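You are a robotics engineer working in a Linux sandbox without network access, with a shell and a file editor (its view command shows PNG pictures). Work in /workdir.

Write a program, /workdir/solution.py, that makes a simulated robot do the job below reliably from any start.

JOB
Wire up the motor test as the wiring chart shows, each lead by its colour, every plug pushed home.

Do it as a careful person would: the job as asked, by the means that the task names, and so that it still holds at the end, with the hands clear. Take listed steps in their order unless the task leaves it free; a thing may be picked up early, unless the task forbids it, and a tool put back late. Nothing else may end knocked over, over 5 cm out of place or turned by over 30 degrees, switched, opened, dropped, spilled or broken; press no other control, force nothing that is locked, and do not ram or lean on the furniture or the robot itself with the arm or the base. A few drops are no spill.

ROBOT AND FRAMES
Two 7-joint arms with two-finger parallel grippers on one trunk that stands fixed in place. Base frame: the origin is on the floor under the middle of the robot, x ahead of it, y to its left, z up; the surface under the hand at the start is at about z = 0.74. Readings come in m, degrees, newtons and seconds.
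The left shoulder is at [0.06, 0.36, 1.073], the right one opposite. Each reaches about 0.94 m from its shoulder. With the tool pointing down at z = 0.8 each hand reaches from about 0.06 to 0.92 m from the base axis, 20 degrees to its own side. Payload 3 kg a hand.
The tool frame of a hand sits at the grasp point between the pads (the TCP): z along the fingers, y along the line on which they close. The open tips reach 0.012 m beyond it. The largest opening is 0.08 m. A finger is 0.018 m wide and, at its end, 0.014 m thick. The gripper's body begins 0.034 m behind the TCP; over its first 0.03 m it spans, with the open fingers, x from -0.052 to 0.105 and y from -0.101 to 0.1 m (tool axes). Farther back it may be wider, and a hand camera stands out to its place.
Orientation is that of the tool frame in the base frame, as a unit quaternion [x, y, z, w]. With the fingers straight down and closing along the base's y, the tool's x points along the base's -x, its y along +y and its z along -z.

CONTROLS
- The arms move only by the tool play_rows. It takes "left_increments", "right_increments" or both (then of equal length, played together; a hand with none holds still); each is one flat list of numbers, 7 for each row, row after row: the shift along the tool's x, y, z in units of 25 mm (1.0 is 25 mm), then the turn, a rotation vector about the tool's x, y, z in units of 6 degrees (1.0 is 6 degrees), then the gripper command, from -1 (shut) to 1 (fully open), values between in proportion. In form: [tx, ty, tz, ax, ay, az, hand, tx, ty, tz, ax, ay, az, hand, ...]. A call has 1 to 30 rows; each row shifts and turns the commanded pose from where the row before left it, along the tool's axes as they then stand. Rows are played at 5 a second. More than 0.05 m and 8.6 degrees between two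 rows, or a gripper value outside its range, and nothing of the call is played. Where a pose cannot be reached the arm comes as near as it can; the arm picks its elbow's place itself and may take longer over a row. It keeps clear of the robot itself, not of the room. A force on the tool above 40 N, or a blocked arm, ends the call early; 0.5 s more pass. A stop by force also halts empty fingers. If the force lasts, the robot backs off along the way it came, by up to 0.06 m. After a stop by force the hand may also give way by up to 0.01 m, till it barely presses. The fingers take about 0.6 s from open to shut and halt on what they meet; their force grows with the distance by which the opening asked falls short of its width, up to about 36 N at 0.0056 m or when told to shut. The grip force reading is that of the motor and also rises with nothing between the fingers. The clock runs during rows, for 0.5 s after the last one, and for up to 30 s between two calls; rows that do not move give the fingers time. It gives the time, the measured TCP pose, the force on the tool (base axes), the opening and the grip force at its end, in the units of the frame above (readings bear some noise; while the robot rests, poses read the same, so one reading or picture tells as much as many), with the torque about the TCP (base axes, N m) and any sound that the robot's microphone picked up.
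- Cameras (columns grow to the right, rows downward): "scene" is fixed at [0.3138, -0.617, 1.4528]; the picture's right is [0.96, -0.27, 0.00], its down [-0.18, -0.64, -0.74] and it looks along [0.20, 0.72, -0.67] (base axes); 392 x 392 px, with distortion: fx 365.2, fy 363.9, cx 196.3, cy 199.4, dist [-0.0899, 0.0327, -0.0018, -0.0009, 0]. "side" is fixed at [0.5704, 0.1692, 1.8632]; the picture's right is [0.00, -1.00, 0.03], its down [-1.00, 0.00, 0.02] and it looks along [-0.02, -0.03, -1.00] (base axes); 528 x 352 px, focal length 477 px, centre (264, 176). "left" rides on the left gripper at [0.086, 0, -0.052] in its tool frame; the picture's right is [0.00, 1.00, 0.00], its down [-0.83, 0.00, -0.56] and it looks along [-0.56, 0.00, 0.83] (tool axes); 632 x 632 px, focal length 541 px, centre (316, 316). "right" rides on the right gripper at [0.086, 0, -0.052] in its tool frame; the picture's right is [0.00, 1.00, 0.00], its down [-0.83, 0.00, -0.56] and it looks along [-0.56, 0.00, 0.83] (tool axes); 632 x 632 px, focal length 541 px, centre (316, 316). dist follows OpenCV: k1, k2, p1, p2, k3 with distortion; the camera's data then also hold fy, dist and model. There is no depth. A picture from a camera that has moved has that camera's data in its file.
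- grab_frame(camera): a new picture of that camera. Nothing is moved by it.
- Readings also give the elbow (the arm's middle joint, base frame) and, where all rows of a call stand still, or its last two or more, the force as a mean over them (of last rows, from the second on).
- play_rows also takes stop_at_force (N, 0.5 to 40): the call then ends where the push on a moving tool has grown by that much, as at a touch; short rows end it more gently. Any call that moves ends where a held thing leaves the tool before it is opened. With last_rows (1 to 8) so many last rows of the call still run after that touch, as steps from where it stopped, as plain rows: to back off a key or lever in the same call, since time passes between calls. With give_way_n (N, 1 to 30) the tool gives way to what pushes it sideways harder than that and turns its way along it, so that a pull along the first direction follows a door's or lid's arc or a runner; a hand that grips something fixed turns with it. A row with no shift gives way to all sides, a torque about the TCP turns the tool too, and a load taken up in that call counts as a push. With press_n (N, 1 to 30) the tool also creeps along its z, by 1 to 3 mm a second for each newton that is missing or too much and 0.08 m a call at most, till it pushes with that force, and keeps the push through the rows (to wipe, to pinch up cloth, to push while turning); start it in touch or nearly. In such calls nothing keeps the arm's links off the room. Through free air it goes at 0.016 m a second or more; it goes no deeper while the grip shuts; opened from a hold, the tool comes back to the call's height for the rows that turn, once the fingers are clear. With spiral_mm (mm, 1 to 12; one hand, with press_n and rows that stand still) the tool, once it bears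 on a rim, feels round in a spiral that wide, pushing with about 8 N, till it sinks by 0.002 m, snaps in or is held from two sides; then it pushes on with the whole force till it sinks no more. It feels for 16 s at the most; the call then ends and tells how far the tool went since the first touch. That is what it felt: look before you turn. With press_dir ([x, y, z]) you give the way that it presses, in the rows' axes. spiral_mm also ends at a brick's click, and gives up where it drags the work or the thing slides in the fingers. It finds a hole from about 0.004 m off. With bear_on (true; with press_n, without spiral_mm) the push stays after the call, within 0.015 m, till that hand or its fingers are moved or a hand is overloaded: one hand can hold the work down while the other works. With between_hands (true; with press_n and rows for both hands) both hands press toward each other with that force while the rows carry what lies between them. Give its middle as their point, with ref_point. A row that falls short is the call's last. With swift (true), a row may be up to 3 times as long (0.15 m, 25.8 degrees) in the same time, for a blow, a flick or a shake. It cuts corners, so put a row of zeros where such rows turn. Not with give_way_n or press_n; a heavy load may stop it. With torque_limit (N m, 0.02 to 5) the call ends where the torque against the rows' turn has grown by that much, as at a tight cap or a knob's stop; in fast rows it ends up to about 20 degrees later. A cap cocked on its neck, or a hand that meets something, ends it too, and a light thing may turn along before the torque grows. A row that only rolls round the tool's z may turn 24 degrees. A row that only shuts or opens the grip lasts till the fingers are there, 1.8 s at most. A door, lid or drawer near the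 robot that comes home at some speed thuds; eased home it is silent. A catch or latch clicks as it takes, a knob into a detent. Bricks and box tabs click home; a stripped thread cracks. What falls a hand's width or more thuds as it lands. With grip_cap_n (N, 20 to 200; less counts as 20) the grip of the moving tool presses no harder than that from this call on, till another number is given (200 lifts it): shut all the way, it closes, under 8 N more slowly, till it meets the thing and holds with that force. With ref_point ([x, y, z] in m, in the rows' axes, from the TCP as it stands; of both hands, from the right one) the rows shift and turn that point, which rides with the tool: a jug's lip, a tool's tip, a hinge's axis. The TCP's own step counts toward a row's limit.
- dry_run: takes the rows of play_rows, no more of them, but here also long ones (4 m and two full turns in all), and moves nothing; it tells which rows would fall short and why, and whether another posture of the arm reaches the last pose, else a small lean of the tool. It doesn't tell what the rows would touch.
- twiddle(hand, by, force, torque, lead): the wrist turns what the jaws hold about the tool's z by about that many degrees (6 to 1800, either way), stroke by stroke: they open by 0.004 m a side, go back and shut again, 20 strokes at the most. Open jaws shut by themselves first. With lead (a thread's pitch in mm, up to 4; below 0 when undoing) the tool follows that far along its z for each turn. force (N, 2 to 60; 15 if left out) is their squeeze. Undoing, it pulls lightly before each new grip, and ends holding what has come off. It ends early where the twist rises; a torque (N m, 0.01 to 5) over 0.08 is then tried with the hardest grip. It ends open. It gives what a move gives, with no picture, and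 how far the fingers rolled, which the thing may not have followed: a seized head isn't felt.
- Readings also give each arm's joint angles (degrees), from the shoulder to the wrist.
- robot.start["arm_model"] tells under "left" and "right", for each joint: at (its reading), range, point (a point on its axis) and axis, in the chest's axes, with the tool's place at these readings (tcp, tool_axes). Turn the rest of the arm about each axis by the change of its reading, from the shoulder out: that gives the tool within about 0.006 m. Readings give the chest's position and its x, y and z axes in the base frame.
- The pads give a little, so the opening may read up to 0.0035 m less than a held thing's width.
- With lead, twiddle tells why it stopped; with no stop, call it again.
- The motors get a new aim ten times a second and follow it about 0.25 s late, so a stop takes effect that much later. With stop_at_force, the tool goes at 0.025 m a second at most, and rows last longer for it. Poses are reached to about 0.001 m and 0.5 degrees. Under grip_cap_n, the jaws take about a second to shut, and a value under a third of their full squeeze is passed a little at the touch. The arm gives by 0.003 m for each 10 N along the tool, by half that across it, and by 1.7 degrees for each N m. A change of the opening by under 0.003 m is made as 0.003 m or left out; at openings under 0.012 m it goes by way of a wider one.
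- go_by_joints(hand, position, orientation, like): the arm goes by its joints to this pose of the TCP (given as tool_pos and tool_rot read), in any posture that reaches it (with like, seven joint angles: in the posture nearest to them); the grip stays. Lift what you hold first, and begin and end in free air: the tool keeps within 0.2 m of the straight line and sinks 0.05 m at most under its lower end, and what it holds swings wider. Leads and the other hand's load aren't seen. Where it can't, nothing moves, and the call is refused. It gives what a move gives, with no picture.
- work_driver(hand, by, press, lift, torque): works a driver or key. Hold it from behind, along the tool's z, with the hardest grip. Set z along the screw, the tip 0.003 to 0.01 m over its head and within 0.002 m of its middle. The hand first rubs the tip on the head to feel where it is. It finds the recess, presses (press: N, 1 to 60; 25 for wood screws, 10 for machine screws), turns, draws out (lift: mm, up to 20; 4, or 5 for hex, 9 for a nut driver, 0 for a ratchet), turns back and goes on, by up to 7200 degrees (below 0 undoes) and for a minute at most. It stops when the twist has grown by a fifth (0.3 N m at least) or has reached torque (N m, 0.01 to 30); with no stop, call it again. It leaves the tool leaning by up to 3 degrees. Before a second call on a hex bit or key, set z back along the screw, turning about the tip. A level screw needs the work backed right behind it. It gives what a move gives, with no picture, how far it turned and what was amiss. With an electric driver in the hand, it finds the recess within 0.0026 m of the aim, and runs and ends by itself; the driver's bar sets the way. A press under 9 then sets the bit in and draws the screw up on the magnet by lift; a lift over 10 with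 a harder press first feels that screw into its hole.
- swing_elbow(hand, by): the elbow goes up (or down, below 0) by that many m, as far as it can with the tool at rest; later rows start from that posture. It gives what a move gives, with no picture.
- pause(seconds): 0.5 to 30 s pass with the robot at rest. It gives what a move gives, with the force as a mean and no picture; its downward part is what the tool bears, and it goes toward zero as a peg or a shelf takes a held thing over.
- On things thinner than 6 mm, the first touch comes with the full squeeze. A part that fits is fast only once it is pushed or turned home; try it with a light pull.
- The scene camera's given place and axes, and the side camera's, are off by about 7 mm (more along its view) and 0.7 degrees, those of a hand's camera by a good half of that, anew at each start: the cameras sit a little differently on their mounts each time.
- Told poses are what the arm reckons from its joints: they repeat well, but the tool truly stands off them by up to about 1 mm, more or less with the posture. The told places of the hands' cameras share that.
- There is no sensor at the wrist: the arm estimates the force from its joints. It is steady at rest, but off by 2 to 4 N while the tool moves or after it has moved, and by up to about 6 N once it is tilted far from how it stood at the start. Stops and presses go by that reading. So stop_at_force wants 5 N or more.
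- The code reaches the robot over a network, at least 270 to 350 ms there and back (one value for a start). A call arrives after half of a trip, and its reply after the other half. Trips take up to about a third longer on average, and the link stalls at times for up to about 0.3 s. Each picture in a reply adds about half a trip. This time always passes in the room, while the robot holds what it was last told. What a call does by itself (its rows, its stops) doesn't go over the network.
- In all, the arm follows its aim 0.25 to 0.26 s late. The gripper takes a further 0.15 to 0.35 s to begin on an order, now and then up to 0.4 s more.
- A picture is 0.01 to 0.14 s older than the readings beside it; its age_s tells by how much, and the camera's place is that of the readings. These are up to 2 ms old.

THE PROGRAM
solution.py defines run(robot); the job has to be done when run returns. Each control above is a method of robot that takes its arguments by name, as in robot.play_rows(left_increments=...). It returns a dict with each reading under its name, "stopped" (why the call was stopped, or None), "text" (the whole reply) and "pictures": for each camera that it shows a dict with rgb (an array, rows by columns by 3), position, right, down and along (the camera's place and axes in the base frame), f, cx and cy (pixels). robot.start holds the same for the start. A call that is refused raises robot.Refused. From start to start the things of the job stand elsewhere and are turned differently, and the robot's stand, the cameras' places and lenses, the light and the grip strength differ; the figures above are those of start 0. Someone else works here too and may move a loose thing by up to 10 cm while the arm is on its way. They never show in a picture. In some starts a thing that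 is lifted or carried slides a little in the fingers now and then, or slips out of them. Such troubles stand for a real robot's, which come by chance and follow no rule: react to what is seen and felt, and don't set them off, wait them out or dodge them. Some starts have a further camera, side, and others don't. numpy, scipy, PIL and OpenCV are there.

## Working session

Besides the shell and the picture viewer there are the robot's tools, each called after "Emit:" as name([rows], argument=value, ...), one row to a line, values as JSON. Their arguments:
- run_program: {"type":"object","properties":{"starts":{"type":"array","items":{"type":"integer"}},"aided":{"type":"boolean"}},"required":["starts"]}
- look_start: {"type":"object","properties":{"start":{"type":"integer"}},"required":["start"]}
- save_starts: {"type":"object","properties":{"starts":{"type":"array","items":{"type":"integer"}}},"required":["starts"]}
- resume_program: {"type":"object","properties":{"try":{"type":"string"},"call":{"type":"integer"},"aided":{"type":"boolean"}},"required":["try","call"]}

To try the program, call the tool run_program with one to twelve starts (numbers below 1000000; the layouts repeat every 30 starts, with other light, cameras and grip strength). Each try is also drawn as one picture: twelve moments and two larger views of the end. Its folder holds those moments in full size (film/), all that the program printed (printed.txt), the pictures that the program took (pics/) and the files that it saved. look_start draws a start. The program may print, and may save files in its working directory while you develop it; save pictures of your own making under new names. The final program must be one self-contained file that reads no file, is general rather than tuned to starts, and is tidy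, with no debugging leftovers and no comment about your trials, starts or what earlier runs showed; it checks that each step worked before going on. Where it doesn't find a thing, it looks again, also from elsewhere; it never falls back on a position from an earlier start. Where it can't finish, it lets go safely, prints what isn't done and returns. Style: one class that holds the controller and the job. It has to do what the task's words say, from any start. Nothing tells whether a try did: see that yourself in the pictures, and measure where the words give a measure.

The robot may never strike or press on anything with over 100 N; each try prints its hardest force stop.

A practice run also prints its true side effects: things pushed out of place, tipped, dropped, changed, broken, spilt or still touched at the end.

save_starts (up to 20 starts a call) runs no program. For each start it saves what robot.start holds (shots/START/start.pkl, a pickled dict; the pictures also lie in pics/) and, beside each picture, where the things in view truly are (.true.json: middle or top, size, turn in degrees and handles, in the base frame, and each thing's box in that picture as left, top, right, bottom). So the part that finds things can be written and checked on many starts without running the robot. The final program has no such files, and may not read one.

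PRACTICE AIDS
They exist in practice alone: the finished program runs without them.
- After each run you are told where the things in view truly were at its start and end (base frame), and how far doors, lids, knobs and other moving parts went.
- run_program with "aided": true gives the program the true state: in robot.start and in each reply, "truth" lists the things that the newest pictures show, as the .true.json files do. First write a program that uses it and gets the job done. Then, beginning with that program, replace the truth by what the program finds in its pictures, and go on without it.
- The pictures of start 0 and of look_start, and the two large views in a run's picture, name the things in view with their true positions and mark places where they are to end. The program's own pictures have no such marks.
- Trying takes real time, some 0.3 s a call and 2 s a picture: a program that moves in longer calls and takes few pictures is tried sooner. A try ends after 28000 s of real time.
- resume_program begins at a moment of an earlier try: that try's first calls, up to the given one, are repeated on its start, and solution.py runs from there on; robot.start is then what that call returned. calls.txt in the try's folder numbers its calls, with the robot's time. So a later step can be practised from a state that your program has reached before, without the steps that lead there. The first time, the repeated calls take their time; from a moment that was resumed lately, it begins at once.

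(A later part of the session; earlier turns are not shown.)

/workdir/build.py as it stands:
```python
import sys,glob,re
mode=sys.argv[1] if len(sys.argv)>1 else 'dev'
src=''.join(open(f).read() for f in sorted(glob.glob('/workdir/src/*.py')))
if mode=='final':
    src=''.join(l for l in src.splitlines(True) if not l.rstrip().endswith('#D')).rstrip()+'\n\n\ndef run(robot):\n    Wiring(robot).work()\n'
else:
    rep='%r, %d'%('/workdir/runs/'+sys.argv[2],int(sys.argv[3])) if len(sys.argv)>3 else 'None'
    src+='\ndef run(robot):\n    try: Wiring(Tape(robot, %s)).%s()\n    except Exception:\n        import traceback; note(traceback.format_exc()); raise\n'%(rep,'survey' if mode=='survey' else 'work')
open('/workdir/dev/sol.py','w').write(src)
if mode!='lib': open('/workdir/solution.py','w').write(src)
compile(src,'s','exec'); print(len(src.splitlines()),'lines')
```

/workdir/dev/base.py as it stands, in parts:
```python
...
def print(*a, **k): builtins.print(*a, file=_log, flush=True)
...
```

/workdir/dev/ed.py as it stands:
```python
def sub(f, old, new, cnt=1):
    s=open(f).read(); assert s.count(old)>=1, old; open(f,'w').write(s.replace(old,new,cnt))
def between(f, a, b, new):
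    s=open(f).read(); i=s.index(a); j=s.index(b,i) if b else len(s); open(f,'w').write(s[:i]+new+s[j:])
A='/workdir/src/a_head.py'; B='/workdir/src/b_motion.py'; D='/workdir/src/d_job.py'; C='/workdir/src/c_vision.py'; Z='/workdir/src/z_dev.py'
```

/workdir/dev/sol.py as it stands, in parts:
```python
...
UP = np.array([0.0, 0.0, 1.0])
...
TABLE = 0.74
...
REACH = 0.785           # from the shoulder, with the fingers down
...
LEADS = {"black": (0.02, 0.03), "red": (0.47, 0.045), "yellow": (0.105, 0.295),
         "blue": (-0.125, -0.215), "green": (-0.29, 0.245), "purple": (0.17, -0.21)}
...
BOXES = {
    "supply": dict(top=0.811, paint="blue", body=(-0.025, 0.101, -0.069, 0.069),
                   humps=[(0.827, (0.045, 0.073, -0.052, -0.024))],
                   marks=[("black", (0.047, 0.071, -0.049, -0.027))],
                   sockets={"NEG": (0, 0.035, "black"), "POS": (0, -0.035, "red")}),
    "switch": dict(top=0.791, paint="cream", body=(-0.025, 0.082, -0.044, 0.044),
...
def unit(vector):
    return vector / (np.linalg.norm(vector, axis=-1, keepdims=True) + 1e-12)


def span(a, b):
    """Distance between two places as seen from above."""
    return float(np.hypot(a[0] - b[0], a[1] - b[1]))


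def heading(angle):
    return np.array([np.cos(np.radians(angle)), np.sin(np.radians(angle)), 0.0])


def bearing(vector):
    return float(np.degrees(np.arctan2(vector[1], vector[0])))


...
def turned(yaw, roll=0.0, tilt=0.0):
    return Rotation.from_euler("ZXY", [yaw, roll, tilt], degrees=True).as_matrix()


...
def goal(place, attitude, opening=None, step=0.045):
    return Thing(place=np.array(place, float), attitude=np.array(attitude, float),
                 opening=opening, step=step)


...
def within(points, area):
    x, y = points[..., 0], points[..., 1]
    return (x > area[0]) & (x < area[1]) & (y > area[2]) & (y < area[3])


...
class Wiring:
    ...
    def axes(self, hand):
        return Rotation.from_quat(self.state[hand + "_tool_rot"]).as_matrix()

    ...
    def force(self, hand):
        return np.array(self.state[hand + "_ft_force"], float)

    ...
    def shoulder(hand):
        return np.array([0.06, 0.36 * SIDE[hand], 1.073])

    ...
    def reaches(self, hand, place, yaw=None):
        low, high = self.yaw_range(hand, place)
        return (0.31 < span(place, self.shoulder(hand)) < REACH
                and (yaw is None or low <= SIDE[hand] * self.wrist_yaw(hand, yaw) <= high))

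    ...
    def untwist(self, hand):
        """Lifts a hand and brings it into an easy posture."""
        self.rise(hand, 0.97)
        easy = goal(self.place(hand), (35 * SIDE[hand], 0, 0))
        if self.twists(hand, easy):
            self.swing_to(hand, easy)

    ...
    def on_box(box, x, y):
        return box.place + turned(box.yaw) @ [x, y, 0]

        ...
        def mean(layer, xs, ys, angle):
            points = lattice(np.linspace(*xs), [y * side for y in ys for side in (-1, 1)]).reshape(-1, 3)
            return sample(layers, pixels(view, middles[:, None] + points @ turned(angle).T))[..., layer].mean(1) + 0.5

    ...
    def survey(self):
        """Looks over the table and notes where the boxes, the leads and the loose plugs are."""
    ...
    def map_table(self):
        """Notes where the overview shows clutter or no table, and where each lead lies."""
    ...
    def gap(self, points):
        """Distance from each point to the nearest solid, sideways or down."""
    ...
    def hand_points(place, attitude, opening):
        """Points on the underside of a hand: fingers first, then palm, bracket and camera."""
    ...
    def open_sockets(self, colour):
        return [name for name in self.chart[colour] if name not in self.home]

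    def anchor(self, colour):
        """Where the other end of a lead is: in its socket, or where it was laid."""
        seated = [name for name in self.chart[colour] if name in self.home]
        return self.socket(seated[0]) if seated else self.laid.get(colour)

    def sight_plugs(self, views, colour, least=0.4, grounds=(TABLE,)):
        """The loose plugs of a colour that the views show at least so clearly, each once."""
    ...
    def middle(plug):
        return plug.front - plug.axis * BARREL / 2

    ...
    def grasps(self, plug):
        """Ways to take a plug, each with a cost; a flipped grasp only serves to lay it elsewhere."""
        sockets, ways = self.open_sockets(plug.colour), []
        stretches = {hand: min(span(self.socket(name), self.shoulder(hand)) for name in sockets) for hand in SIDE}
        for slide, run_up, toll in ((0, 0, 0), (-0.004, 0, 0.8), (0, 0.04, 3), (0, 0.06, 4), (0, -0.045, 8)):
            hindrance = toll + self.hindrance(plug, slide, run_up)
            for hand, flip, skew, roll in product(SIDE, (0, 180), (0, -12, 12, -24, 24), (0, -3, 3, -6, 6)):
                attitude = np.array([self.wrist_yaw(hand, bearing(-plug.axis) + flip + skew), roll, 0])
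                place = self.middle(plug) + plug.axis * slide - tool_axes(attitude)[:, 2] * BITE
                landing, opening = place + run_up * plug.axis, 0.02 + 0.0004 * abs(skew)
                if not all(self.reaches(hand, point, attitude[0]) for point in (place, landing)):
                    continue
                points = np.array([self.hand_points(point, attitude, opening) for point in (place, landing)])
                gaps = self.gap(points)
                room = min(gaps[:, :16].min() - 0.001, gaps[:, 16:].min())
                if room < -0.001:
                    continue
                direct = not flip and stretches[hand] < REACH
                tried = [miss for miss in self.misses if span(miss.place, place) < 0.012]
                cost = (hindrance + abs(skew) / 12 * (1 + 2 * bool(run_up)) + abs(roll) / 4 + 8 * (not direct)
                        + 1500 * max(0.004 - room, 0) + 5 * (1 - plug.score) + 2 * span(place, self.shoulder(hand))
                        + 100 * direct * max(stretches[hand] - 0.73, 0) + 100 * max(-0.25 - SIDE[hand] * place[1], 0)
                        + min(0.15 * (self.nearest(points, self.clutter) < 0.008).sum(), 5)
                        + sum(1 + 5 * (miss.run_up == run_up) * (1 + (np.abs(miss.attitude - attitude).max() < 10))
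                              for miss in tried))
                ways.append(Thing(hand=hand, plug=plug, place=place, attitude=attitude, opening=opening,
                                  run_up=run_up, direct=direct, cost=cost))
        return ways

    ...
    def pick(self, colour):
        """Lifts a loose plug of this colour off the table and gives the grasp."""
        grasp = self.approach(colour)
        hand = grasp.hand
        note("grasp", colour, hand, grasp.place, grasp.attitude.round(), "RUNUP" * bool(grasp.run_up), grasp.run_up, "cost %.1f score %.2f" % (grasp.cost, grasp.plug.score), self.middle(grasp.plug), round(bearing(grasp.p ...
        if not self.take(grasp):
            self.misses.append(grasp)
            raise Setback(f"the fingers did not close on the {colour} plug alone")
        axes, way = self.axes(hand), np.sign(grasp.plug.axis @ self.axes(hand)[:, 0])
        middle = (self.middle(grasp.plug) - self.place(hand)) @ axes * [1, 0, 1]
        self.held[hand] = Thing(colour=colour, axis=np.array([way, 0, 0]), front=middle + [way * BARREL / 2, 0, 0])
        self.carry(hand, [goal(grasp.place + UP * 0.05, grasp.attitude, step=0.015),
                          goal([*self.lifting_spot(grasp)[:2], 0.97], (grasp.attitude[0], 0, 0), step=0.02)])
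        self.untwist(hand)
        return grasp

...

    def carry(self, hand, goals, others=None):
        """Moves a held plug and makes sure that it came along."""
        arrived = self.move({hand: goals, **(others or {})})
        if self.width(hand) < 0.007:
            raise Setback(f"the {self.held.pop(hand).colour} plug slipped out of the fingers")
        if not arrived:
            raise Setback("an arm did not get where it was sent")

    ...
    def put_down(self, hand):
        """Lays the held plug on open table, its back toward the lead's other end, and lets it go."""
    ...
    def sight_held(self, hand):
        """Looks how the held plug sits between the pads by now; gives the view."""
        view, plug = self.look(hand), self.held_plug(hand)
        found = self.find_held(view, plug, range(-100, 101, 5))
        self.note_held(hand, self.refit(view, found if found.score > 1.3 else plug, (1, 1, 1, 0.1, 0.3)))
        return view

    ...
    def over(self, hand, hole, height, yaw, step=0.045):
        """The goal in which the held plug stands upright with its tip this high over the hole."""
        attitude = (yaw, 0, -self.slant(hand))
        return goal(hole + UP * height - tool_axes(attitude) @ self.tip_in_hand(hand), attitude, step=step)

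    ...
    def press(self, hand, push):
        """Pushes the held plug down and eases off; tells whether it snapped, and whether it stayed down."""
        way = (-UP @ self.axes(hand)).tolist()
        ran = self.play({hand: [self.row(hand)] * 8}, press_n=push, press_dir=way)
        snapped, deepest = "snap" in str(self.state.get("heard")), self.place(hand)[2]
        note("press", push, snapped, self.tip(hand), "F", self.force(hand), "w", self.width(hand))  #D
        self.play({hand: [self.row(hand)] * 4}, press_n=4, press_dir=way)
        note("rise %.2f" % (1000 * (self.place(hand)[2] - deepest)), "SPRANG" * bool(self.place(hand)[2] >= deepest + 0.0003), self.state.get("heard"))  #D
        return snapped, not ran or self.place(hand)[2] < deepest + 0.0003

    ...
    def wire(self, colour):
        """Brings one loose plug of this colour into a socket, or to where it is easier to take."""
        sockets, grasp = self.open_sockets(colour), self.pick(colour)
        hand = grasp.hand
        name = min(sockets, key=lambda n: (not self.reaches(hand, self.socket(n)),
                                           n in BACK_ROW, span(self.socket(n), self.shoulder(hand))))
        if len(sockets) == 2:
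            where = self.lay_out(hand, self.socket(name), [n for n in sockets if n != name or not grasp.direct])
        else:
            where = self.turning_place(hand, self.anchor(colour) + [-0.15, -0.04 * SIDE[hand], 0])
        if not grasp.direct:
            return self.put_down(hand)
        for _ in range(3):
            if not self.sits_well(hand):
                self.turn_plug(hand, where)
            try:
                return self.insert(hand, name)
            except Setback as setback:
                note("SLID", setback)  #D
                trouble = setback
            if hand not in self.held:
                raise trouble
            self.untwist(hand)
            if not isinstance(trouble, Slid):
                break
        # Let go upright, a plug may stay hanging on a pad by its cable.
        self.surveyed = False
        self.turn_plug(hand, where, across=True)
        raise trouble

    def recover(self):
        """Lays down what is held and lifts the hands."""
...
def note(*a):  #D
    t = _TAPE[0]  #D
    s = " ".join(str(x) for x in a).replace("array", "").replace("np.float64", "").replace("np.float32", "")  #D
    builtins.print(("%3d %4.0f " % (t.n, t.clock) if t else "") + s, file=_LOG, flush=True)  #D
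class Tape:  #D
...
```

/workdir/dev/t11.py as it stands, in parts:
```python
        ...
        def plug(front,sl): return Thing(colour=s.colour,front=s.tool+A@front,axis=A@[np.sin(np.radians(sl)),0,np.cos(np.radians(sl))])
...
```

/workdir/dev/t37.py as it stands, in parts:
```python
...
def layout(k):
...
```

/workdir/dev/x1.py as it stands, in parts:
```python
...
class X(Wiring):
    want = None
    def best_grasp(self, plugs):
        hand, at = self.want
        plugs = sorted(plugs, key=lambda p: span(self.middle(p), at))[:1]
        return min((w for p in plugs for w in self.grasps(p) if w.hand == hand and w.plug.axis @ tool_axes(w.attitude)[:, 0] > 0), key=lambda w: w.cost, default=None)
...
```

```bash
cd /workdir && rm -rf src_025 && cp -r src src_025 && cat > dev/e50.py <<'E'
from ed import *
sub(D,'''        """Pushes the held plug down and eases off; tells whether it snapped, and whether it stayed down."""
        way = (-UP @ self.axes(hand)).tolist()
''','''        """Pushes the held plug down and eases off; tells whether it snapped, and whether it stayed down.

        Under load the arm gives way outward, which would cock the plug, so the push leans inward.
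        """
        outward = heading(bearing(self.place(hand) - self.shoulder(hand)))
        way = (unit(-UP - 0.22 * outward) @ self.axes(hand)).tolist()
''')
sub(D,'''    def best_grasp(self, plugs):
        return min((way for plug in plugs for way in self.grasps(plug)), key=lambda way: way.cost, default=None)
''','''    def snag(self, plug):
        """The middle of the near side of a box that an untouched lead may run under, and the way out from it."""
        if self.anchor(plug.colour) is not None:
            return None
        cable = self.cables.get(plug.colour, np.zeros((0, 3)))
        cable = cable[within((cable - plug.front) @ turned(bearing(plug.axis)), (-0.29, 0, -0.13, 0.13))]
        for box in sorted(self.boxes.values(), key=lambda box: span(box.place, plug.front)):
            x0, x1, y0, y1 = BOXES[box.name]["body"]
            local = (cable - box.place) @ turned(box.yaw)
            touching = local[within(local, (x0 - 0.014, x1 + 0.014, y0 - 0.014, y1 + 0.014))]
            if len(touching) > 3:
                side = np.sign(touching[:, 1].mean())
                return Thing(name=box.name, count=len(touching),  #D
                             place=self.on_box(box, (x0 + x1) / 2, side * y1), way=heading(box.yaw + 90 * side))  #D
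                return Thing(place=self.on_box(box, (x0 + x1) / 2, side * y1), way=heading(box.yaw + 90 * side))
        return None

    def best_grasp(self, plugs):
        """The easiest grasp; of a lead that runs under a box, the outer plug is preferred."""
        snag = next(filter(None, map(self.snag, plugs)), None)
        outer = max(plugs, key=lambda plug: self.middle(plug) @ snag.way) if snag else None
        return min((way for plug in plugs for way in self.grasps(plug)), default=None,
                   key=lambda way: way.cost - 12 * (way.plug is outer))
''')
between(D,'''        self.carry(hand, [goal(grasp.place + UP * 0.05, grasp.attitude, step=0.015),''','''    def carry(self''','''        snag, spot = self.snag(grasp.plug), grasp.place
        self.carry(hand, [goal(grasp.place + UP * 0.05, grasp.attitude, step=0.015)])
        if snag:
            self.draw_out(grasp, snag)
            return grasp
        if len(self.open_sockets(colour)) == 1:
            way = self.anchor(colour) - spot
            spot = spot + unit(way) * max(span(way, (0, 0)) - 0.24, 0)
        self.carry(hand, [goal([*spot[:2], 0.97], (grasp.attitude[0], 0, 0), step=0.02)])
        self.untwist(hand)
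        return grasp

    def draw_out(self, grasp, snag):
        """Takes a plug round to the side of the box that its cable runs under, and lifts it there.

        Pulled level, the cable would drag the box by a foot, and lifted in front it may tip it over.
        From the side the box only rocks till the cable has slipped past the foot.
        """
        hand, attitude = grasp.hand, (grasp.attitude[0], 0, 0)
        path = np.linspace(grasp.place, snag.place + 0.025 * snag.way, 8)
        path = [point for point in path if self.reaches(hand, point, attitude[0])]
        height = next(z for z in np.arange(0.82, 1, 0.01) if all(
            self.gap(self.hand_points([*point[:2], z], attitude, 0.012)).min() > 0.012 for point in path))
        note("outward", snag.name, snag.count, len(path), path[-1], height)  #D
        self.surveyed = grasp.direct = False
        self.carry(hand, [goal([*point[:2], z], attitude, step=0.015)
                          for point, z in ((path[0], height), (path[-1], height), (path[-1], 1.0))])
        self.untwist(hand)

''')
E
cd dev && python3 e50.py && cd .. && python3 build.py lib && cat > dev/t41.py <<'E'
from t37 import *
for k in range(30):
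    w=layout(k); w.map_table(); o=[]
    for c in LEADS:
        ps=w.sight_plugs(w.overview,c); ss=[w.snag(p) for p in ps]
        if any(ss):
            g=w.best_grasp(ps); 
            o.append('%s %s %s -> %s'%(c,[(s.name,s.count,int(np.sign(s.way[1]))) if s else None for s in ss],[w.middle(p)[:2].round(2).tolist() for p in ps],g and (g.hand,g.place[:2].round(2).tolist(),round(g.cost))))
    print(k,' | '.join(o),flush=True)
E
cd dev && time python3 t41.py
```

```text
1615 lines
0 green [('stand', 44, 1), ('stand', 44, 1)] [[0.44, 0.23], [0.43, 0.19]] -> ('left', [0.44, 0.23], 2)
1 black [('voltmeter', 38, -1), ('voltmeter', 38, -1)] [[0.47, -0.16], [0.47, -0.2]] -> ('left', [0.47, -0.2], 2) | green [('supply', 32, 1), ('supply', 32, 1)] [[0.57, 0.25], [0.59, 0.28]] -> ('left', [0.59, 0.28], 2)
2 black [('voltmeter', 26, -1), ('voltmeter', 26, -1)] [[0.47, -0.14], [0.49, -0.11]] -> ('left', [0.47, -0.14], 2)
3 black [('voltmeter', 30, -1), ('voltmeter', 30, -1)] [[0.44, -0.28], [0.47, -0.31]] -> ('right', [0.47, -0.31], 1) | green [('supply', 29, 1), ('supply', 29, 1)] [[0.5, 0.23], [0.48, 0.19]] -> ('left', [0.5, 0.23], 2)
4 black [('voltmeter', 15, -1), ('voltmeter', 15, -1)] [[0.49, -0.18], [0.47, -0.15]] -> ('left', [0.49, -0.18], 2) | red [('stand', 34, 1), ('stand', 34, 1)] [[0.48, 0.31], [0.47, 0.27]] -> ('left', [0.48, 0.31], 1)
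5 
6 purple [('voltmeter', 34, -1), ('voltmeter', 34, -1)] [[0.4, -0.14], [0.42, -0.18]] -> ('right', [0.42, -0.18], 1)
7 green [('stand', 28, 1), ('stand', 28, 1)] [[0.51, 0.23], [0.49, 0.2]] -> ('left', [0.51, 0.23], 1)
8 black [('voltmeter', 10, -1), ('voltmeter', 10, -1)] [[0.51, -0.2], [0.5, -0.24]] -> ('right', [0.5, -0.24], 4) | purple [('voltmeter', 107, -1), ('voltmeter', 107, -1)] [[0.38, -0.21], [0.38, -0.17]] -> ('right', [0.38, -0.21], 1)
9 
10 black [('voltmeter', 116, -1), ('voltmeter', 116, -1)] [[0.47, -0.18], [0.48, -0.14]] -> ('left', [0.47, -0.18], 2)
11 
12 green [('stand', 175, 1), ('stand', 175, 1)] [[0.43, 0.19], [0.43, 0.15]] -> ('left', [0.43, 0.19], 2)
13 black [('voltmeter', 17, -1), ('voltmeter', 17, -1)] [[0.5, -0.21], [0.5, -0.25]] -> ('left', [0.5, -0.25], 3) | green [('stand', 136, 1), ('stand', 136, 1)] [[0.51, 0.19], [0.48, 0.16]] -> ('left', [0.51, 0.19], 2)
14 black [('voltmeter', 48, -1), ('voltmeter', 48, -1)] [[0.45, -0.23], [0.43, -0.19]] -> ('right', [0.45, -0.23], 2) | green [('supply', 15, 1), ('supply', 15, 1)] [[0.6, 0.2], [0.61, 0.24]] -> ('left', [0.61, 0.24], 2)
15 green [('supply', 94, 1), ('supply', 94, 1)] [[0.61, 0.15], [0.61, 0.19]] -> ('left', [0.61, 0.19], 2)
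16 black [('voltmeter', 4, 1), None] [[0.39, -0.29], [0.41, -0.33]] -> ('right', [0.39, -0.29], 1) | green [('supply', 68, 1), ('supply', 68, 1)] [[0.56, 0.21], [0.54, 0.17]] -> ('left', [0.56, 0.21], 1)
17 black [('voltmeter', 44, -1), ('voltmeter', 44, -1)] [[0.35, -0.08], [0.38, -0.11]] -> ('left', [0.38, -0.11], 3)
18 green [('stand', 38, 1), ('stand', 38, 1)] [[0.44, 0.18], [0.45, 0.22]] -> ('left', [0.45, 0.22], 2)
19 
20 
21 black [('voltmeter', 42, -1), ('voltmeter', 42, -1)] [[0.41, -0.14], [0.41, -0.1]] -> ('left', [0.41, -0.14], 2) | red [('stand', 68, 1), ('stand', 68, 1)] [[0.4, 0.24], [0.43, 0.27]] -> ('left', [0.43, 0.27], 2) | purple [('voltmeter', 62, -1), ('voltmeter', 62, -1)] [[0.4, -0.22], [0.41, -0.26]] -> ('right', [0.41, -0.26], 1)
22 black [('ammeter', 51, -1), ('ammeter', 51, -1)] [[0.62, -0.1], [0.63, -0.14]] -> ('left', [0.63, -0.14], 3) | red [('stand', 69, 1), ('stand', 69, 1)] [[0.44, 0.38], [0.42, 0.34]] -> ('left', [0.44, 0.38], 1)
23 black [('voltmeter', 154, -1), ('voltmeter', 105, -1)] [[0.41, -0.12], [0.4, -0.16]] -> ('left', [0.4, -0.16], 2) | green [('supply', 46, 1), ('stand', 36, 1)] [[0.51, 0.31], [0.49, 0.27]] -> ('left', [0.51, 0.31], 5)
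24 
25 black [('voltmeter', 35, -1), ('voltmeter', 35, -1)] [[0.51, -0.26], [0.49, -0.22]] -> ('left', [0.51, -0.26], 3)
26 
27 green [('stand', 81, 1), ('stand', 81, 1)] [[0.55, 0.31], [0.56, 0.35]] -> ('left', [0.56, 0.35], 2)
28 red [('stand', 27, 1), ('stand', 27, 1)] [[0.46, 0.32], [0.48, 0.36]] -> ('left', [0.48, 0.36], 2) | green [('stand', 34, 1), ('stand', 34, 1)] [[0.44, 0.22], [0.46, 0.18]] -> ('left', [0.44, 0.22], 1)
29 black [('voltmeter', 49, 1), ('voltmeter', 49, 1)] [[0.51, -0.32], [0.53, -0.35]] -> ('right', [0.51, -0.32], 6) | red [('stand', 17, 1), ('stand', 17, 1)] [[0.54, 0.1], [0.54, 0.14]] -> ('left', [0.54, 0.14], 9) | green [('stand', 27, 1), ('stand', 27, 1)] [[0.61, 0.15], [0.62, 0.19]] -> ('left', [0.62, 0.19], 7)
real	3m43.172s
user	3m44.361s
sys	0m2.241s
```

```bash
cd /workdir && cat > dev/e51.py <<'E'
from ed import *
between(D,'''    def snag(self, plug):''','''    def best_grasp''','''    def snag(self, plug):
        """The middle of the near side of a box that an untouched lead may run under, and the way out from it."""
        if self.anchor(plug.colour) is not None:
            return None
        cable = self.cables.get(plug.colour, np.zeros((0, 3)))
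        cable = cable[within((cable - plug.front) @ turned(bearing(plug.axis)), (-0.29, 0, -0.13, 0.13))]
        for box in sorted(self.boxes.values(), key=lambda box: span(box.place, plug.front)):
            x0, x1, y0, y1 = BOXES[box.name]["body"]
            side = np.sign((plug.front - box.place) @ heading(box.yaw + 90))
            local = (cable - box.place) @ turned(box.yaw) * [1, side, 1]
            if within(local, (x0 - 0.014, x1 + 0.014, 0, y1 + 0.014)).sum() > 3:
                self.dev = box.name, within(local, (x0 - 0.014, x1 + 0.014, 0, y1 + 0.014)).sum()  #D
                return Thing(place=self.on_box(box, (x0 + x1) / 2, side * y1), way=heading(box.yaw + 90 * side))
        return None

''')
sub(D,'''        """Ways to take a plug, each with a cost; a flipped grasp only serves to lay it elsewhere."""
        sockets, ways = self.open_sockets(plug.colour), []
''','''        """Ways to take a plug, each with a cost; one that is not direct only serves to lay it elsewhere."""
        sockets, snag, ways = self.open_sockets(plug.colour), self.snag(plug), []
''')
sub(D,'''direct = not flip and stretches[hand] < REACH''','''direct = not (flip or snag) and stretches[hand] < REACH''')
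sub(D,'''abs(roll) / 4 + 8 * (not direct)
''','''abs(roll) / 4
                        + 7 * (not direct) + 2 * bool(flip)
''')
sub(D,'''run_up=run_up, direct=direct, cost=cost))''','''run_up=run_up, snag=snag, direct=direct, cost=cost))''')
sub(D,'''        snag, spot = self.snag(grasp.plug), grasp.place
        self.carry(hand, [goal(grasp.place + UP * 0.05, grasp.attitude, step=0.015)])
        if snag:
            self.draw_out(grasp, snag)
            return grasp
        if len(self.open_sockets(colour)) == 1:
            way = self.anchor(colour) - spot
            spot = spot + unit(way) * max(span(way, (0, 0)) - 0.24, 0)
        self.carry(hand, [goal([*spot[:2], 0.97], (grasp.attitude[0], 0, 0), step=0.02)])
        self.untwist(hand)
        return grasp
''','''        self.carry(hand, [goal(grasp.place + UP * 0.05, grasp.attitude, step=0.015)]
                   + (self.way_round(grasp) if grasp.snag else self.way_up(grasp)))
        self.untwist(hand)
        return grasp

    def way_up(self, grasp):
        """The goals that lift a plug while the cable to a seated one stays slack."""
        spot, colour = grasp.place, grasp.plug.colour
        if len(self.open_sockets(colour)) == 1:
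            way = self.anchor(colour) - spot
            spot = spot + unit(way) * max(span(way, (0, 0)) - 0.24, 0)
        return [goal([*spot[:2], 0.97], (grasp.attitude[0], 0, 0), step=0.02)]
''')
between(D,'''    def draw_out(self''','''    def carry(self''','''    def way_round(self, grasp):
        """The goals that take a plug round to the side of the box that its cable runs under, and up.

        Pulled level, the cable would drag the box by a foot, and lifted in front it may tip it over.
        From the side the box only rocks till the cable has slipped past the foot.
        """
        attitude = (grasp.attitude[0], 0, 0)
        path = [point for point in np.linspace(grasp.place, grasp.snag.place + 0.025 * grasp.snag.way, 8)
                if self.reaches(grasp.hand, point, attitude[0])]
        height = next(z for z in np.arange(0.82, 1, 0.01) if all(
            self.gap(self.hand_points([*point[:2], z], attitude, 0.012)).min() > 0.012 for point in path))
        note("outward", self.dev, len(path), path[-1], height)  #D
        self.surveyed = False
        return [goal([*point[:2], z], attitude, step=0.015)
                for point, z in ((path[0], height), (path[-1], height), (path[-1], 1.0))]

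''')
sub(D,'''        if not grasp.direct:
            return self.put_down(hand)
''','''        if grasp.snag:
            self.sight_held(hand)
        if not grasp.direct:
            return self.put_down(hand)
''')
E
cd dev && python3 e51.py && cd .. && python3 build.py lib && cat > dev/x3.py <<'E'
class X(Wiring):
    fine = False
    def carry(self, hand, goals, others=None):
        if not self.fine: return super().carry(hand, goals, others)
        log = []
        for g in goals:
            a, b = self.place(hand), self.attitude(hand); n = max(1, int(np.ceil(np.linalg.norm(g.place - a) / 0.045)))
            for k in range(1, n + 1):
                super().carry(hand, [goal(a + (g.place - a) * k / n, b + (g.attitude - b) * k / n, step=g.step)])
                log.append("%d:%.0f" % (round(100 * (self.place(hand)[2] - TABLE)), np.linalg.norm(self.force(hand))))
        note("PULL", " ".join(log))
    def go(self):
        self.chart={'black':['supply NEG','stand A'],'red':['supply POS','switch IN'],'yellow':['switch OUT','ammeter POS'],'blue':['ammeter NEG','stand B'],'purple':['stand C','voltmeter NEG'],'green':['stand D','voltmeter POS']}
        self.survey()
        for colour in ("green", "purple", "black", "red"):
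            if not any(map(self.snag, self.sight_plugs(self.overview, colour))): continue
            old = {k: (b.place.copy(), b.yaw) for k, b in self.boxes.items()}
            self.fine = True
            try: self.wire(colour)
            except Setback as e: note("SETBACK", e); self.fine = False; self.recover()
            self.survey()
            note("SHIFTS", colour, {k: (((b.place - old[k][0]) * 1000)[:2].round().tolist(), round(b.yaw - old[k][1])) for k, b in self.boxes.items() if span(b.place, old[k][0]) > 0.003})
def run(robot):
    try: X(Tape(robot)).go()
    except Exception:
        import traceback; note(traceback.format_exc()); raise
E
cat dev/sol.py dev/x3.py > solution.py; python3 -m pyflakes solution.py 2>/dev/null | head
```

```text
1616 lines
```

Emit:
run_program(starts=[22,27,25,4,12,29], aided=true)

```text
start 22: the program ran to its end; ended at 203 s after 117 calls; force stops 0; side effects: mt motor tipped; mt motor was pushed out of place; picture: runs/030_start22/film.png
truly, at the start (base frame, m): red lead middle [0.553, 0.321, 0.742]; red plug middle [0.432, 0.379, 0.746], turned -107.0 degrees; red plug middle [0.42, 0.34, 0.746], turned -107.0 degrees; yellow lead middle [0.768, -0.337, 0.742]; yellow plug middle [0.644, -0.285, 0.746], turned -104.0 degrees; yellow plug middle [0.634, -0.324, 0.746], turned -104.0 degrees; blue lead middle [0.672, 0.52, 0.742]; blue plug middle [0.557, 0.59, 0.746], turned -113.0 degrees; blue plug middle [0.541, 0.553, 0.746], turned -113.0 degrees; black lead middle [0.75, -0.094, 0.743]; black plug middle [0.615, -0.1, 0.746], turned -78.0 degrees; black plug middle [0.624, -0.141, 0.746], turned -81.0 degrees; green lead middle [0.79, 0.438, 0.742]; green plug middle [0.658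, 0.413, 0.746], turned -71.0 degrees; green plug middle [0.672, 0.375, 0.746], turned -71.0 degrees; purple lead middle [0.657, -0.14, 0.742]
truly, at the end (base frame, m): red lead middle [0.404, 0.372, 0.748]; red plug middle [0.426, 0.281, 0.746], turned -5.0 degrees; red plug middle [0.517, 0.467, 0.746], turned -36.0 degrees; yellow lead middle [0.768, -0.337, 0.742]; yellow plug middle [0.644, -0.285, 0.746], turned -104.0 degrees; yellow plug middle [0.634, -0.324, 0.746], turned -104.0 degrees; blue lead middle [0.672, 0.52, 0.742]; blue plug middle [0.557, 0.59, 0.746], turned -113.0 degrees; blue plug middle [0.541, 0.553, 0.746], turned -113.0 degrees; black lead middle [0.485, 0.06, 0.78]; black plug middle [0.37, 0.051, 0.749], turned 68.0 degrees; black plug middle [0.355, 0.108, 0.746], turned 84.0 degrees; green lead middle [0.79, 0.438, 0.742]; green plug middle [0.658, 0.414, 0.746], turned -71.0 degrees; green plug middle [0.672, 0.376, 0.746], turned -71.0 degrees; purple lead middle [0.657, -0.14, 0.742]

start 27: the program ran to its end; ended at 108 s after 60 calls; force stops 0; side effects: mt motor tipped; picture: runs/030_start27/film.png
truly, at the start (base frame, m): red lead middle [0.66, 0.39, 0.742]; red plug middle [0.537, 0.444, 0.746], turned -105.0 degrees; red plug middle [0.527, 0.405, 0.746], turned -105.0 degrees; yellow lead middle [0.675, -0.166, 0.746]; yellow plug middle [0.545, -0.137, 0.746], turned -92.0 degrees; yellow plug middle [0.544, -0.177, 0.746], turned -92.0 degrees; blue lead middle [0.741, 0.561, 0.742]; blue plug middle [0.607, 0.537, 0.746], turned -62.0 degrees; blue plug middle [0.626, 0.502, 0.746], turned -62.0 degrees; black lead middle [0.768, -0.166, 0.742]; black plug middle [0.657, -0.09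, 0.746], turned -115.0 degrees; black plug middle [0.64, -0.127, 0.746], turned -115.0 degrees; green lead middle [0.686, 0.323, 0.742]; green plug middle [0.555, 0.353, 0.746], turned -94.0 degrees; green plug middle [0.552, 0.312, 0.746], turned -94.0 degrees; purple lead middle [0.797, -0.263, 0.742]
truly, at the end (base frame, m): red lead middle [0.659, 0.388, 0.742]; red plug middle [0.537, 0.443, 0.746], turned -107.0 degrees; red plug middle [0.527, 0.405, 0.746], turned -105.0 degrees; yellow lead middle [0.675, -0.166, 0.746]; yellow plug middle [0.545, -0.137, 0.746], turned -92.0 degrees; yellow plug middle [0.544, -0.177, 0.746], turned -92.0 degrees; blue lead middle [0.741, 0.561, 0.742]; blue plug middle [0.607, 0.537, 0.746], turned -62.0 degrees; blue plug middle [0.626, 0.502, 0.746], turned -62.0 degrees; black lead middle [0.768, -0.166, 0.742]; black plug middle [0.657, -0.09, 0.746], turned -115.0 degrees; black plug middle [0.64, -0.127, 0.746], turned -115.0 degrees; green lead middle [0.448, 0.088, 0.761]; green plug middle [0.426, -0.052, 0.746], turned -159.0 degrees; green plug middle [0.346, 0.245, 0.746], turned -155.0 degrees; purple lead middle [0.797, -0.263, 0.742]

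start 25: the program ran to its end; ended at 113 s after 64 calls; force stops 0; side effects: none; picture: runs/030_start25/film.png
truly, at the start (base frame, m): red lead middle [0.622, 0.312, 0.742]; red plug middle [0.489, 0.324, 0.746], turned -87.0 degrees; red plug middle [0.491, 0.284, 0.746], turned -87.0 degrees; yellow lead middle [0.697, -0.377, 0.744]; yellow plug middle [0.582, -0.445, 0.746], turned -52.0 degrees; yellow plug middle [0.606, -0.477, 0.746], turned -49.0 degrees; blue lead middle [0.664, 0.404, 0.742]; blue plug middle [0.528, 0.407, 0.746], turned -73.0 degrees; blue plug middle [0.54, 0.369, 0.746], turned -73.0 degrees; black lead middle [0.617, -0.179, 0.742]; black plug middle [0.492, -0.227, 0.746], turned -60.0 degrees; black plug middle [0.512, -0.262, 0.746], turned -60.0 degrees; green lead middle [0.732, 0.246, 0.742]; green plug middle [0.599, 0.265, 0.746], turned -90.0 degrees; green plug middle [0.599, 0.225, 0.746], turned -90.0 degrees; purple lead middle [0.797, -0.333, 0.743]
truly, at the end (base frame, m): red lead middle [0.622, 0.312, 0.742]; red plug middle [0.489, 0.324, 0.746], turned -87.0 degrees; red plug middle [0.491, 0.284, 0.746], turned -87.0 degrees; yellow lead middle [0.697, -0.377, 0.744]; yellow plug middle [0.582, -0.445, 0.746], turned -52.0 degrees; yellow plug middle [0.606, -0.477, 0.746], turned -49.0 degrees; blue lead middle [0.664, 0.404, 0.742]; blue plug middle [0.528, 0.407, 0.746], turned -73.0 degrees; blue plug middle [0.54, 0.369, 0.746], turned -73.0 degrees; black lead middle [0.423, -0.076, 0.762]; black plug middle [0.416, 0.066, 0.746], turned 82.0 degrees; black plug middle [0.4, -0.167, 0.747], turned -18.0 degrees; green lead middle [0.732, 0.246, 0.742]; green plug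 middle [0.599, 0.265, 0.746], turned -90.0 degrees; green plug middle [0.599, 0.225, 0.746], turned -90.0 degrees; purple lead middle [0.797, -0.333, 0.743]

start 4: the program ran to its end; ended at 199 s after 111 calls; force stops 0; side effects: none; picture: runs/030_start4/film.png
truly, at the start (base frame, m): red lead middle [0.596, 0.24, 0.742]; red plug middle [0.48, 0.307, 0.746], turned -111.0 degrees; red plug middle [0.465, 0.269, 0.746], turned -112.0 degrees; yellow lead middle [0.641, -0.294, 0.742]; yellow plug middle [0.513, -0.246, 0.746], turned -85.0 degrees; yellow plug middle [0.516, -0.286, 0.746], turned -85.0 degrees; blue lead middle [0.643, 0.436, 0.743]; blue plug middle [0.542, 0.524, 0.746], turned -124.0 degrees; blue plug middle [0.521, 0.49, 0.746], turned -118.0 degrees; black lead middle [0.602, -0.12, 0.742]; black plug middle [0.467, -0.147, 0.746], turned -58.0 degrees; black plug middle [0.489, -0.182, 0.746], turned -58.0 degrees; green lead middle [0.674, 0.422, 0.744]; green plug middle [0.544, 0.389, 0.746], turned -68.0 degrees; green plug middle [0.557, 0.353, 0.746], turned -63.0 degrees; purple lead middle [0.786, -0.223, 0.742]
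truly, at the end (base frame, m): red lead middle [0.411, 0.34, 0.765]; red plug middle [0.472, 0.381, 0.746], turned -125.0 degrees; red plug middle [0.372, 0.204, 0.746], turned -55.0 degrees; yellow lead middle [0.641, -0.294, 0.742]; yellow plug middle [0.513, -0.246, 0.746], turned -85.0 degrees; yellow plug middle [0.516, -0.286, 0.746], turned -85.0 degrees; blue lead middle [0.643, 0.436, 0.743]; blue plug middle [0.542, 0.524, 0.746], turned -124.0 degrees; blue plug middle [0.521, 0.49, 0.746], turned -118.0 degrees; black lead middle [0.389, -0.046, 0.743]; black plug middle [0.456, 0.029, 0.746], turned -161.0 degrees; black plug middle [0.355, 0.081, 0.746], turned -105.0 degrees; green lead middle [0.674, 0.422, 0.744]; green plug middle [0.544, 0.389, 0.746], turned -68.0 degrees; green plug middle [0.557, 0.353, 0.746], turned -63.0 degrees; purple lead middle [0.786, -0.223, 0.742]

start 12: the program ran to its end; ended at 125 s after 64 calls; force stops 0; side effects: none; picture: runs/030_start12/film.png
truly, at the start (base frame, m): red lead middle [0.581, 0.373, 0.742]; red plug middle [0.447, 0.382, 0.746], turned -85.0 degrees; red plug middle [0.45, 0.342, 0.746], turned -85.0 degrees; yellow lead middle [0.781, -0.349, 0.742]; yellow plug middle [0.648, -0.328, 0.746], turned -90.0 degrees; yellow plug middle [0.648, -0.368, 0.746], turned -90.0 degrees; blue lead middle [0.711, 0.42, 0.742]; blue plug middle [0.582, 0.454, 0.746], turned -97.0 degrees; blue plug middle [0.577, 0.414, 0.746], turned -93.0 degrees; black lead middle [0.599, -0.246, 0.746]; black plug middle [0.476, -0.198, 0.746], turned -103.0 degrees; black plug middle [0.467, -0.238, 0.746], turned -103.0 degrees; green lead middle [0.547, 0.189, 0.771]; green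 plug middle [0.426, 0.188, 0.746], turned -85.0 degrees; green plug middle [0.429, 0.147, 0.746], turned -85.0 degrees; purple lead middle [0.664, -0.228, 0.742]
truly, at the end (base frame, m): red lead middle [0.581, 0.373, 0.742]; red plug middle [0.447, 0.382, 0.746], turned -85.0 degrees; red plug middle [0.45, 0.342, 0.746], turned -85.0 degrees; yellow lead middle [0.781, -0.349, 0.742]; yellow plug middle [0.648, -0.328, 0.746], turned -90.0 degrees; yellow plug middle [0.648, -0.368, 0.746], turned -90.0 degrees; blue lead middle [0.711, 0.42, 0.742]; blue plug middle [0.582, 0.454, 0.746], turned -97.0 degrees; blue plug middle [0.577, 0.414, 0.746], turned -93.0 degrees; black lead middle [0.599, -0.246, 0.746]; black plug middle [0.476, -0.198, 0.746], turned -103.0 degrees; black plug middle [0.467, -0.238, 0.746], turned -103.0 degrees; green lead middle [0.331, 0.036, 0.746]; green plug middle [0.34, -0.085, 0.746], turned 141.0 degrees; green plug middle [0.327, 0.197, 0.747], turned -3.0 degrees; purple lead middle [0.664, -0.228, 0.742]

start 29: the program ran to its end; ended at 239 s after 133 calls; force stops 0; side effects: none; picture: runs/030_start29/film.png
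truly, at the start (base frame, m): red lead middle [0.652, 0.17, 0.746]; red plug middle [0.53, 0.146, 0.746], turned -89.0 degrees; red plug middle [0.531, 0.105, 0.746], turned -89.0 degrees; yellow lead middle [0.783, -0.456, 0.742]; yellow plug middle [0.652, -0.483, 0.746], turned -70.0 degrees; yellow plug middle [0.666, -0.521, 0.746], turned -70.0 degrees; blue lead middle [0.83, 0.369, 0.742]; blue plug middle [0.694, 0.356, 0.746], turned -66.0 degrees; blue plug middle [0.71, 0.319, 0.746], turned -66.0 degrees; black lead middle [0.64, -0.295, 0.742]; black plug middle [0.505, -0.314, 0.746], turned -60.0 degrees; black plug middle [0.525, -0.35, 0.746], turned -60.0 degrees; green lead middle [0.734, 0.134, 0.742]; green plug middle [0.613, 0.193, 0.746], turned -108.0 degrees; green plug middle [0.601, 0.155, 0.746], turned -108.0 degrees; purple lead middle [0.736, -0.381, 0.742]
truly, at the end (base frame, m): red lead middle [0.782, 0.151, 0.766]; red plug middle [0.739, 0.159, 0.746], turned -118.0 degrees; red plug middle [0.706, 0.139, 0.749], turned 146.0 degrees; yellow lead middle [0.783, -0.456, 0.742]; yellow plug middle [0.652, -0.483, 0.746], turned -70.0 degrees; yellow plug middle [0.666, -0.521, 0.746], turned -70.0 degrees; blue lead middle [0.83, 0.369, 0.742]; blue plug middle [0.694, 0.356, 0.746], turned -66.0 degrees; blue plug middle [0.71, 0.319, 0.746], turned -66.0 degrees; black lead middle [0.481, -0.283, 0.747]; black plug middle [0.52, -0.144, 0.746], turned -36.0 degrees; black plug middle [0.392, -0.281, 0.746], turned -43.0 degrees; green lead middle [0.526, 0.163, 0.759]; green plug middle [0.435, 0.26, 0.746], turned -170.0 degrees; green plug middle [0.471, 0.062, 0.746], turned 51.0 degrees; purple lead middle [0.736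, -0.381, 0.742]
```

```bash
cd /workdir; for s in 22 27 25 4 12 29; do echo "## $s"; grep "outward\|PULL\|SHIFTS\|SETBACK\|grasp \|STOP" runs/030_start$s/log.txt | cut -c1-220; done
```

```text
## 22
 12   36 grasp black right [ 0.6281 -0.1399  0.7551] [9. 0. 0.]  0 cost 10.3 score 0.71 [ 0.6281 -0.1399  0.7459] -171 TRUE [([0.615, -0.1, 0.746], -168.0, 90), ([0.624, -0.141, 0.746], -171.0, 90)]
 15   44 outward ('ammeter', np.int64(46)) 8 [ 0.7281 -0.0825  0.791 ] 0.82
 26   58 PULL 4:1 7:1 8:2 8:1 8:2 8:0 12:1 15:1 19:1 22:1 26:1
 45   81 PULL 30:2 34:2 39:1 43:1 47:1 51:0 54:1 58:1 58:1 58:1 58:0 58:1 58:1 58:1 58:1 58:2 55:2 51:2 48:0
 65  119 SHIFTS black {}
 69  131 grasp red left [0.4365 0.378  0.755 ] [-17.   0.   0.]  0 cost 8.4 score 0.86 [0.4365 0.378  0.7458] 163 TRUE [([0.432, 0.379, 0.746], -197.0, 90), ([0.42, 0.34, 0.746], -197.0, 90)]
 72  138 outward ('stand', np.int64(67)) 8 [0.5921 0.3523 0.773 ] 0.82
 84  154 PULL 4:3 6:2 8:2 8:2 8:4 8:2 8:2 12:3 15:2 19:1 22:2 26:2
 99  173 PULL 30:4 34:5 39:9 43:9 47:4 51:1 54:2 58:2 58:3 58:1 58:3 55:3 51:5 48:4
102  180 STOP stopped in row 8 (left hand): the force on the tool changed by as much as was asked; the commanded pose now lies on the row's line, as far along as the tool got
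103  182 STOP stopped in row 2 (left hand): the force on the tool changed by as much as was asked; the commanded pose now lies on the row's line, as far along as the tool got
117  202 SHIFTS red {'stand': ([-75.0, 3.0], 0)}
## 27
 12   33 grasp green left [0.5579 0.3529 0.755 ] [-4.  0.  0.]  0 cost 9.1 score 0.77 [0.5579 0.3529 0.7458] 176 TRUE [([0.555, 0.353, 0.746], -184.0, 90), ([0.552, 0.312, 0.746], -184.0, 90)]
 15   40 outward ('stand', np.int64(97)) 8 [0.6687 0.3586 0.773 ] 0.82
 26   55 PULL 4:2 7:3 8:3 8:3 8:3 8:3 12:2 15:1 19:5 22:7 26:8
 43   77 PULL 30:11 35:4 38:12 43:10 47:8 51:2 54:3 58:2 58:2 58:1 58:2 58:3 58:4 58:3 55:1 51:2 48:3
 60  106 SHIFTS green {'supply': ([-17.0, -23.0], 19)}
## 25
 12   33 grasp black right [ 0.5151 -0.2606  0.755 ] [30.  0.  0.]  0 cost 8.3 score 0.93 [ 0.5151 -0.2606  0.7458] -150 TRUE [([0.492, -0.227, 0.746], -150.0, 90), ([0.512, -0.262, 0.746], -150.0, 90)]
 15   40 outward ('voltmeter', np.int64(26)) 8 [ 0.635 -0.23   0.791] 0.82
 26   55 PULL 4:1 6:1 8:2 8:3 8:2 8:1 11:0 15:2 19:4 22:1 26:2
 46   81 PULL 30:2 34:2 39:3 43:1 47:1 51:0 54:1 58:1 58:2 58:2 58:2 58:0 58:1 58:2 58:2 58:3 55:2 51:2 48:0
 64  111 SHIFTS black {}
## 4
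 12   34 grasp black right [ 0.4929 -0.1792  0.755 ] [32.  0.  0.]  0 cost 8.2 score 0.94 [ 0.4929 -0.1792  0.7458] -148 TRUE [([0.467, -0.147, 0.746], -148.0, 90), ([0.489, -0.182, 0.746], -148.0, 90)]
 15   42 outward ('voltmeter', np.int64(14)) 8 [ 0.612  -0.1225  0.791 ] 0.82
 25   56 PULL 4:1 7:1 8:1 8:2 8:1 8:2 13:0 17:1 21:2 26:2
 44   82 PULL 30:1 35:1 39:1 43:1 47:1 51:2 54:2 58:1 58:2 58:2 58:1 58:1 58:1 58:1 58:1 55:0 51:1 48:2
 60  111 SHIFTS black {}
 63  123 grasp red left [0.4832 0.3062 0.755 ] [-22.   0.   0.]  0 cost 8.3 score 0.91 [0.4832 0.3062 0.7458] 158 TRUE [([0.48, 0.307, 0.746], -201.0, 90), ([0.465, 0.269, 0.746], -202.0, 90)]
 66  131 outward ('stand', np.int64(28)) 8 [0.6141 0.3009 0.773 ] 0.82
 77  147 PULL 4:2 6:2 8:2 8:2 8:1 8:3 11:4 15:5 19:5 23:3 26:3
 93  167 PULL 30:4 34:2 39:6 43:7 47:2 51:2 54:1 58:2 58:2 58:1 58:1 58:2 58:1 55:2 51:2 48:2
111  198 SHIFTS red {}
## 12
 12   32 grasp green left [0.43   0.1876 0.755 ] [5. 0. 0.]  0 cost 8.8 score 0.81 [0.43   0.1876 0.7458] -175 TRUE [([0.426, 0.188, 0.746], -175.0, 90), ([0.429, 0.147, 0.746], -175.0, 90)]
 15   40 outward ('stand', np.int64(178)) 8 [0.5672 0.2496 0.773 ] 0.82
 27   58 PULL 4:3 6:3 8:2 8:1 8:2 8:1 8:3 12:3 15:3 19:4 22:2 26:2
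 44   80 PULL 30:2 34:4 39:2 43:2 47:3 51:2 54:2 58:3 58:3 58:2 58:2 58:4 58:3 58:1 55:3 51:2 48:2
 64  124 SHIFTS green {}
## 29
 12   31 grasp green left [0.6169 0.1917 0.7551] [-17.   0.   0.]  0 cost 14.7 score 0.68 [0.6169 0.1917 0.7459] 163 TRUE [([0.613, 0.193, 0.746], -198.0, 90), ([0.601, 0.155, 0.746], -198.0, 90)]
 15   39 outward ('stand', np.int64(24)) 8 [0.6807 0.1337 0.773 ] 0.82
 25   53 PULL 4:2 7:2 8:2 8:2 8:2 12:2 15:2 19:2 22:3 26:4
 42   73 PULL 30:8 35:1 38:1 43:4 47:3 51:1 54:3 58:1 58:1 58:1 58:1 58:2 58:2 58:2 55:1 51:1 48:2
 60  102 SHIFTS green {'supply': ([-12.0, -20.0], 9), 'stand': ([-10.0, 4.0], 5)}
 64  125 grasp black right [ 0.5288 -0.3487  0.7551] [29.  0.  0.]  0 cost 8.3 score 0.93 [ 0.5288 -0.3487  0.7459] -151 TRUE [([0.505, -0.314, 0.746], -150.0, 90), ([0.525, -0.35, 0.746], -150.0, 90)]
 67  131 outward ('voltmeter', np.int64(27)) 8 [ 0.6412 -0.2951  0.791 ] 0.82
 77  145 PULL 4:1 6:1 8:2 8:2 8:1 8:3 13:2 17:1 22:2 26:2
 95  168 PULL 30:1 34:1 39:2 43:1 47:2 51:2 54:1 58:2 58:2 58:1 58:1 58:3 58:1 58:2 55:1 51:2 48:1
113  196 SHIFTS black {}
116  208 grasp red left [0.7133 0.1732 0.755 ] [-33.   0.   0.] RUNUP 0.06 cost 15.5 score 0.64 [0.7133 0.1732 0.7458] 147 TRUE [([0.71, 0.176, 0.746], -214.0, 90), ([0.695, 0.165, 0.746], -239.0, 90)]
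121  220 SETBACK the fingers did not close on the red plug alone
133  238 SHIFTS red {}
```

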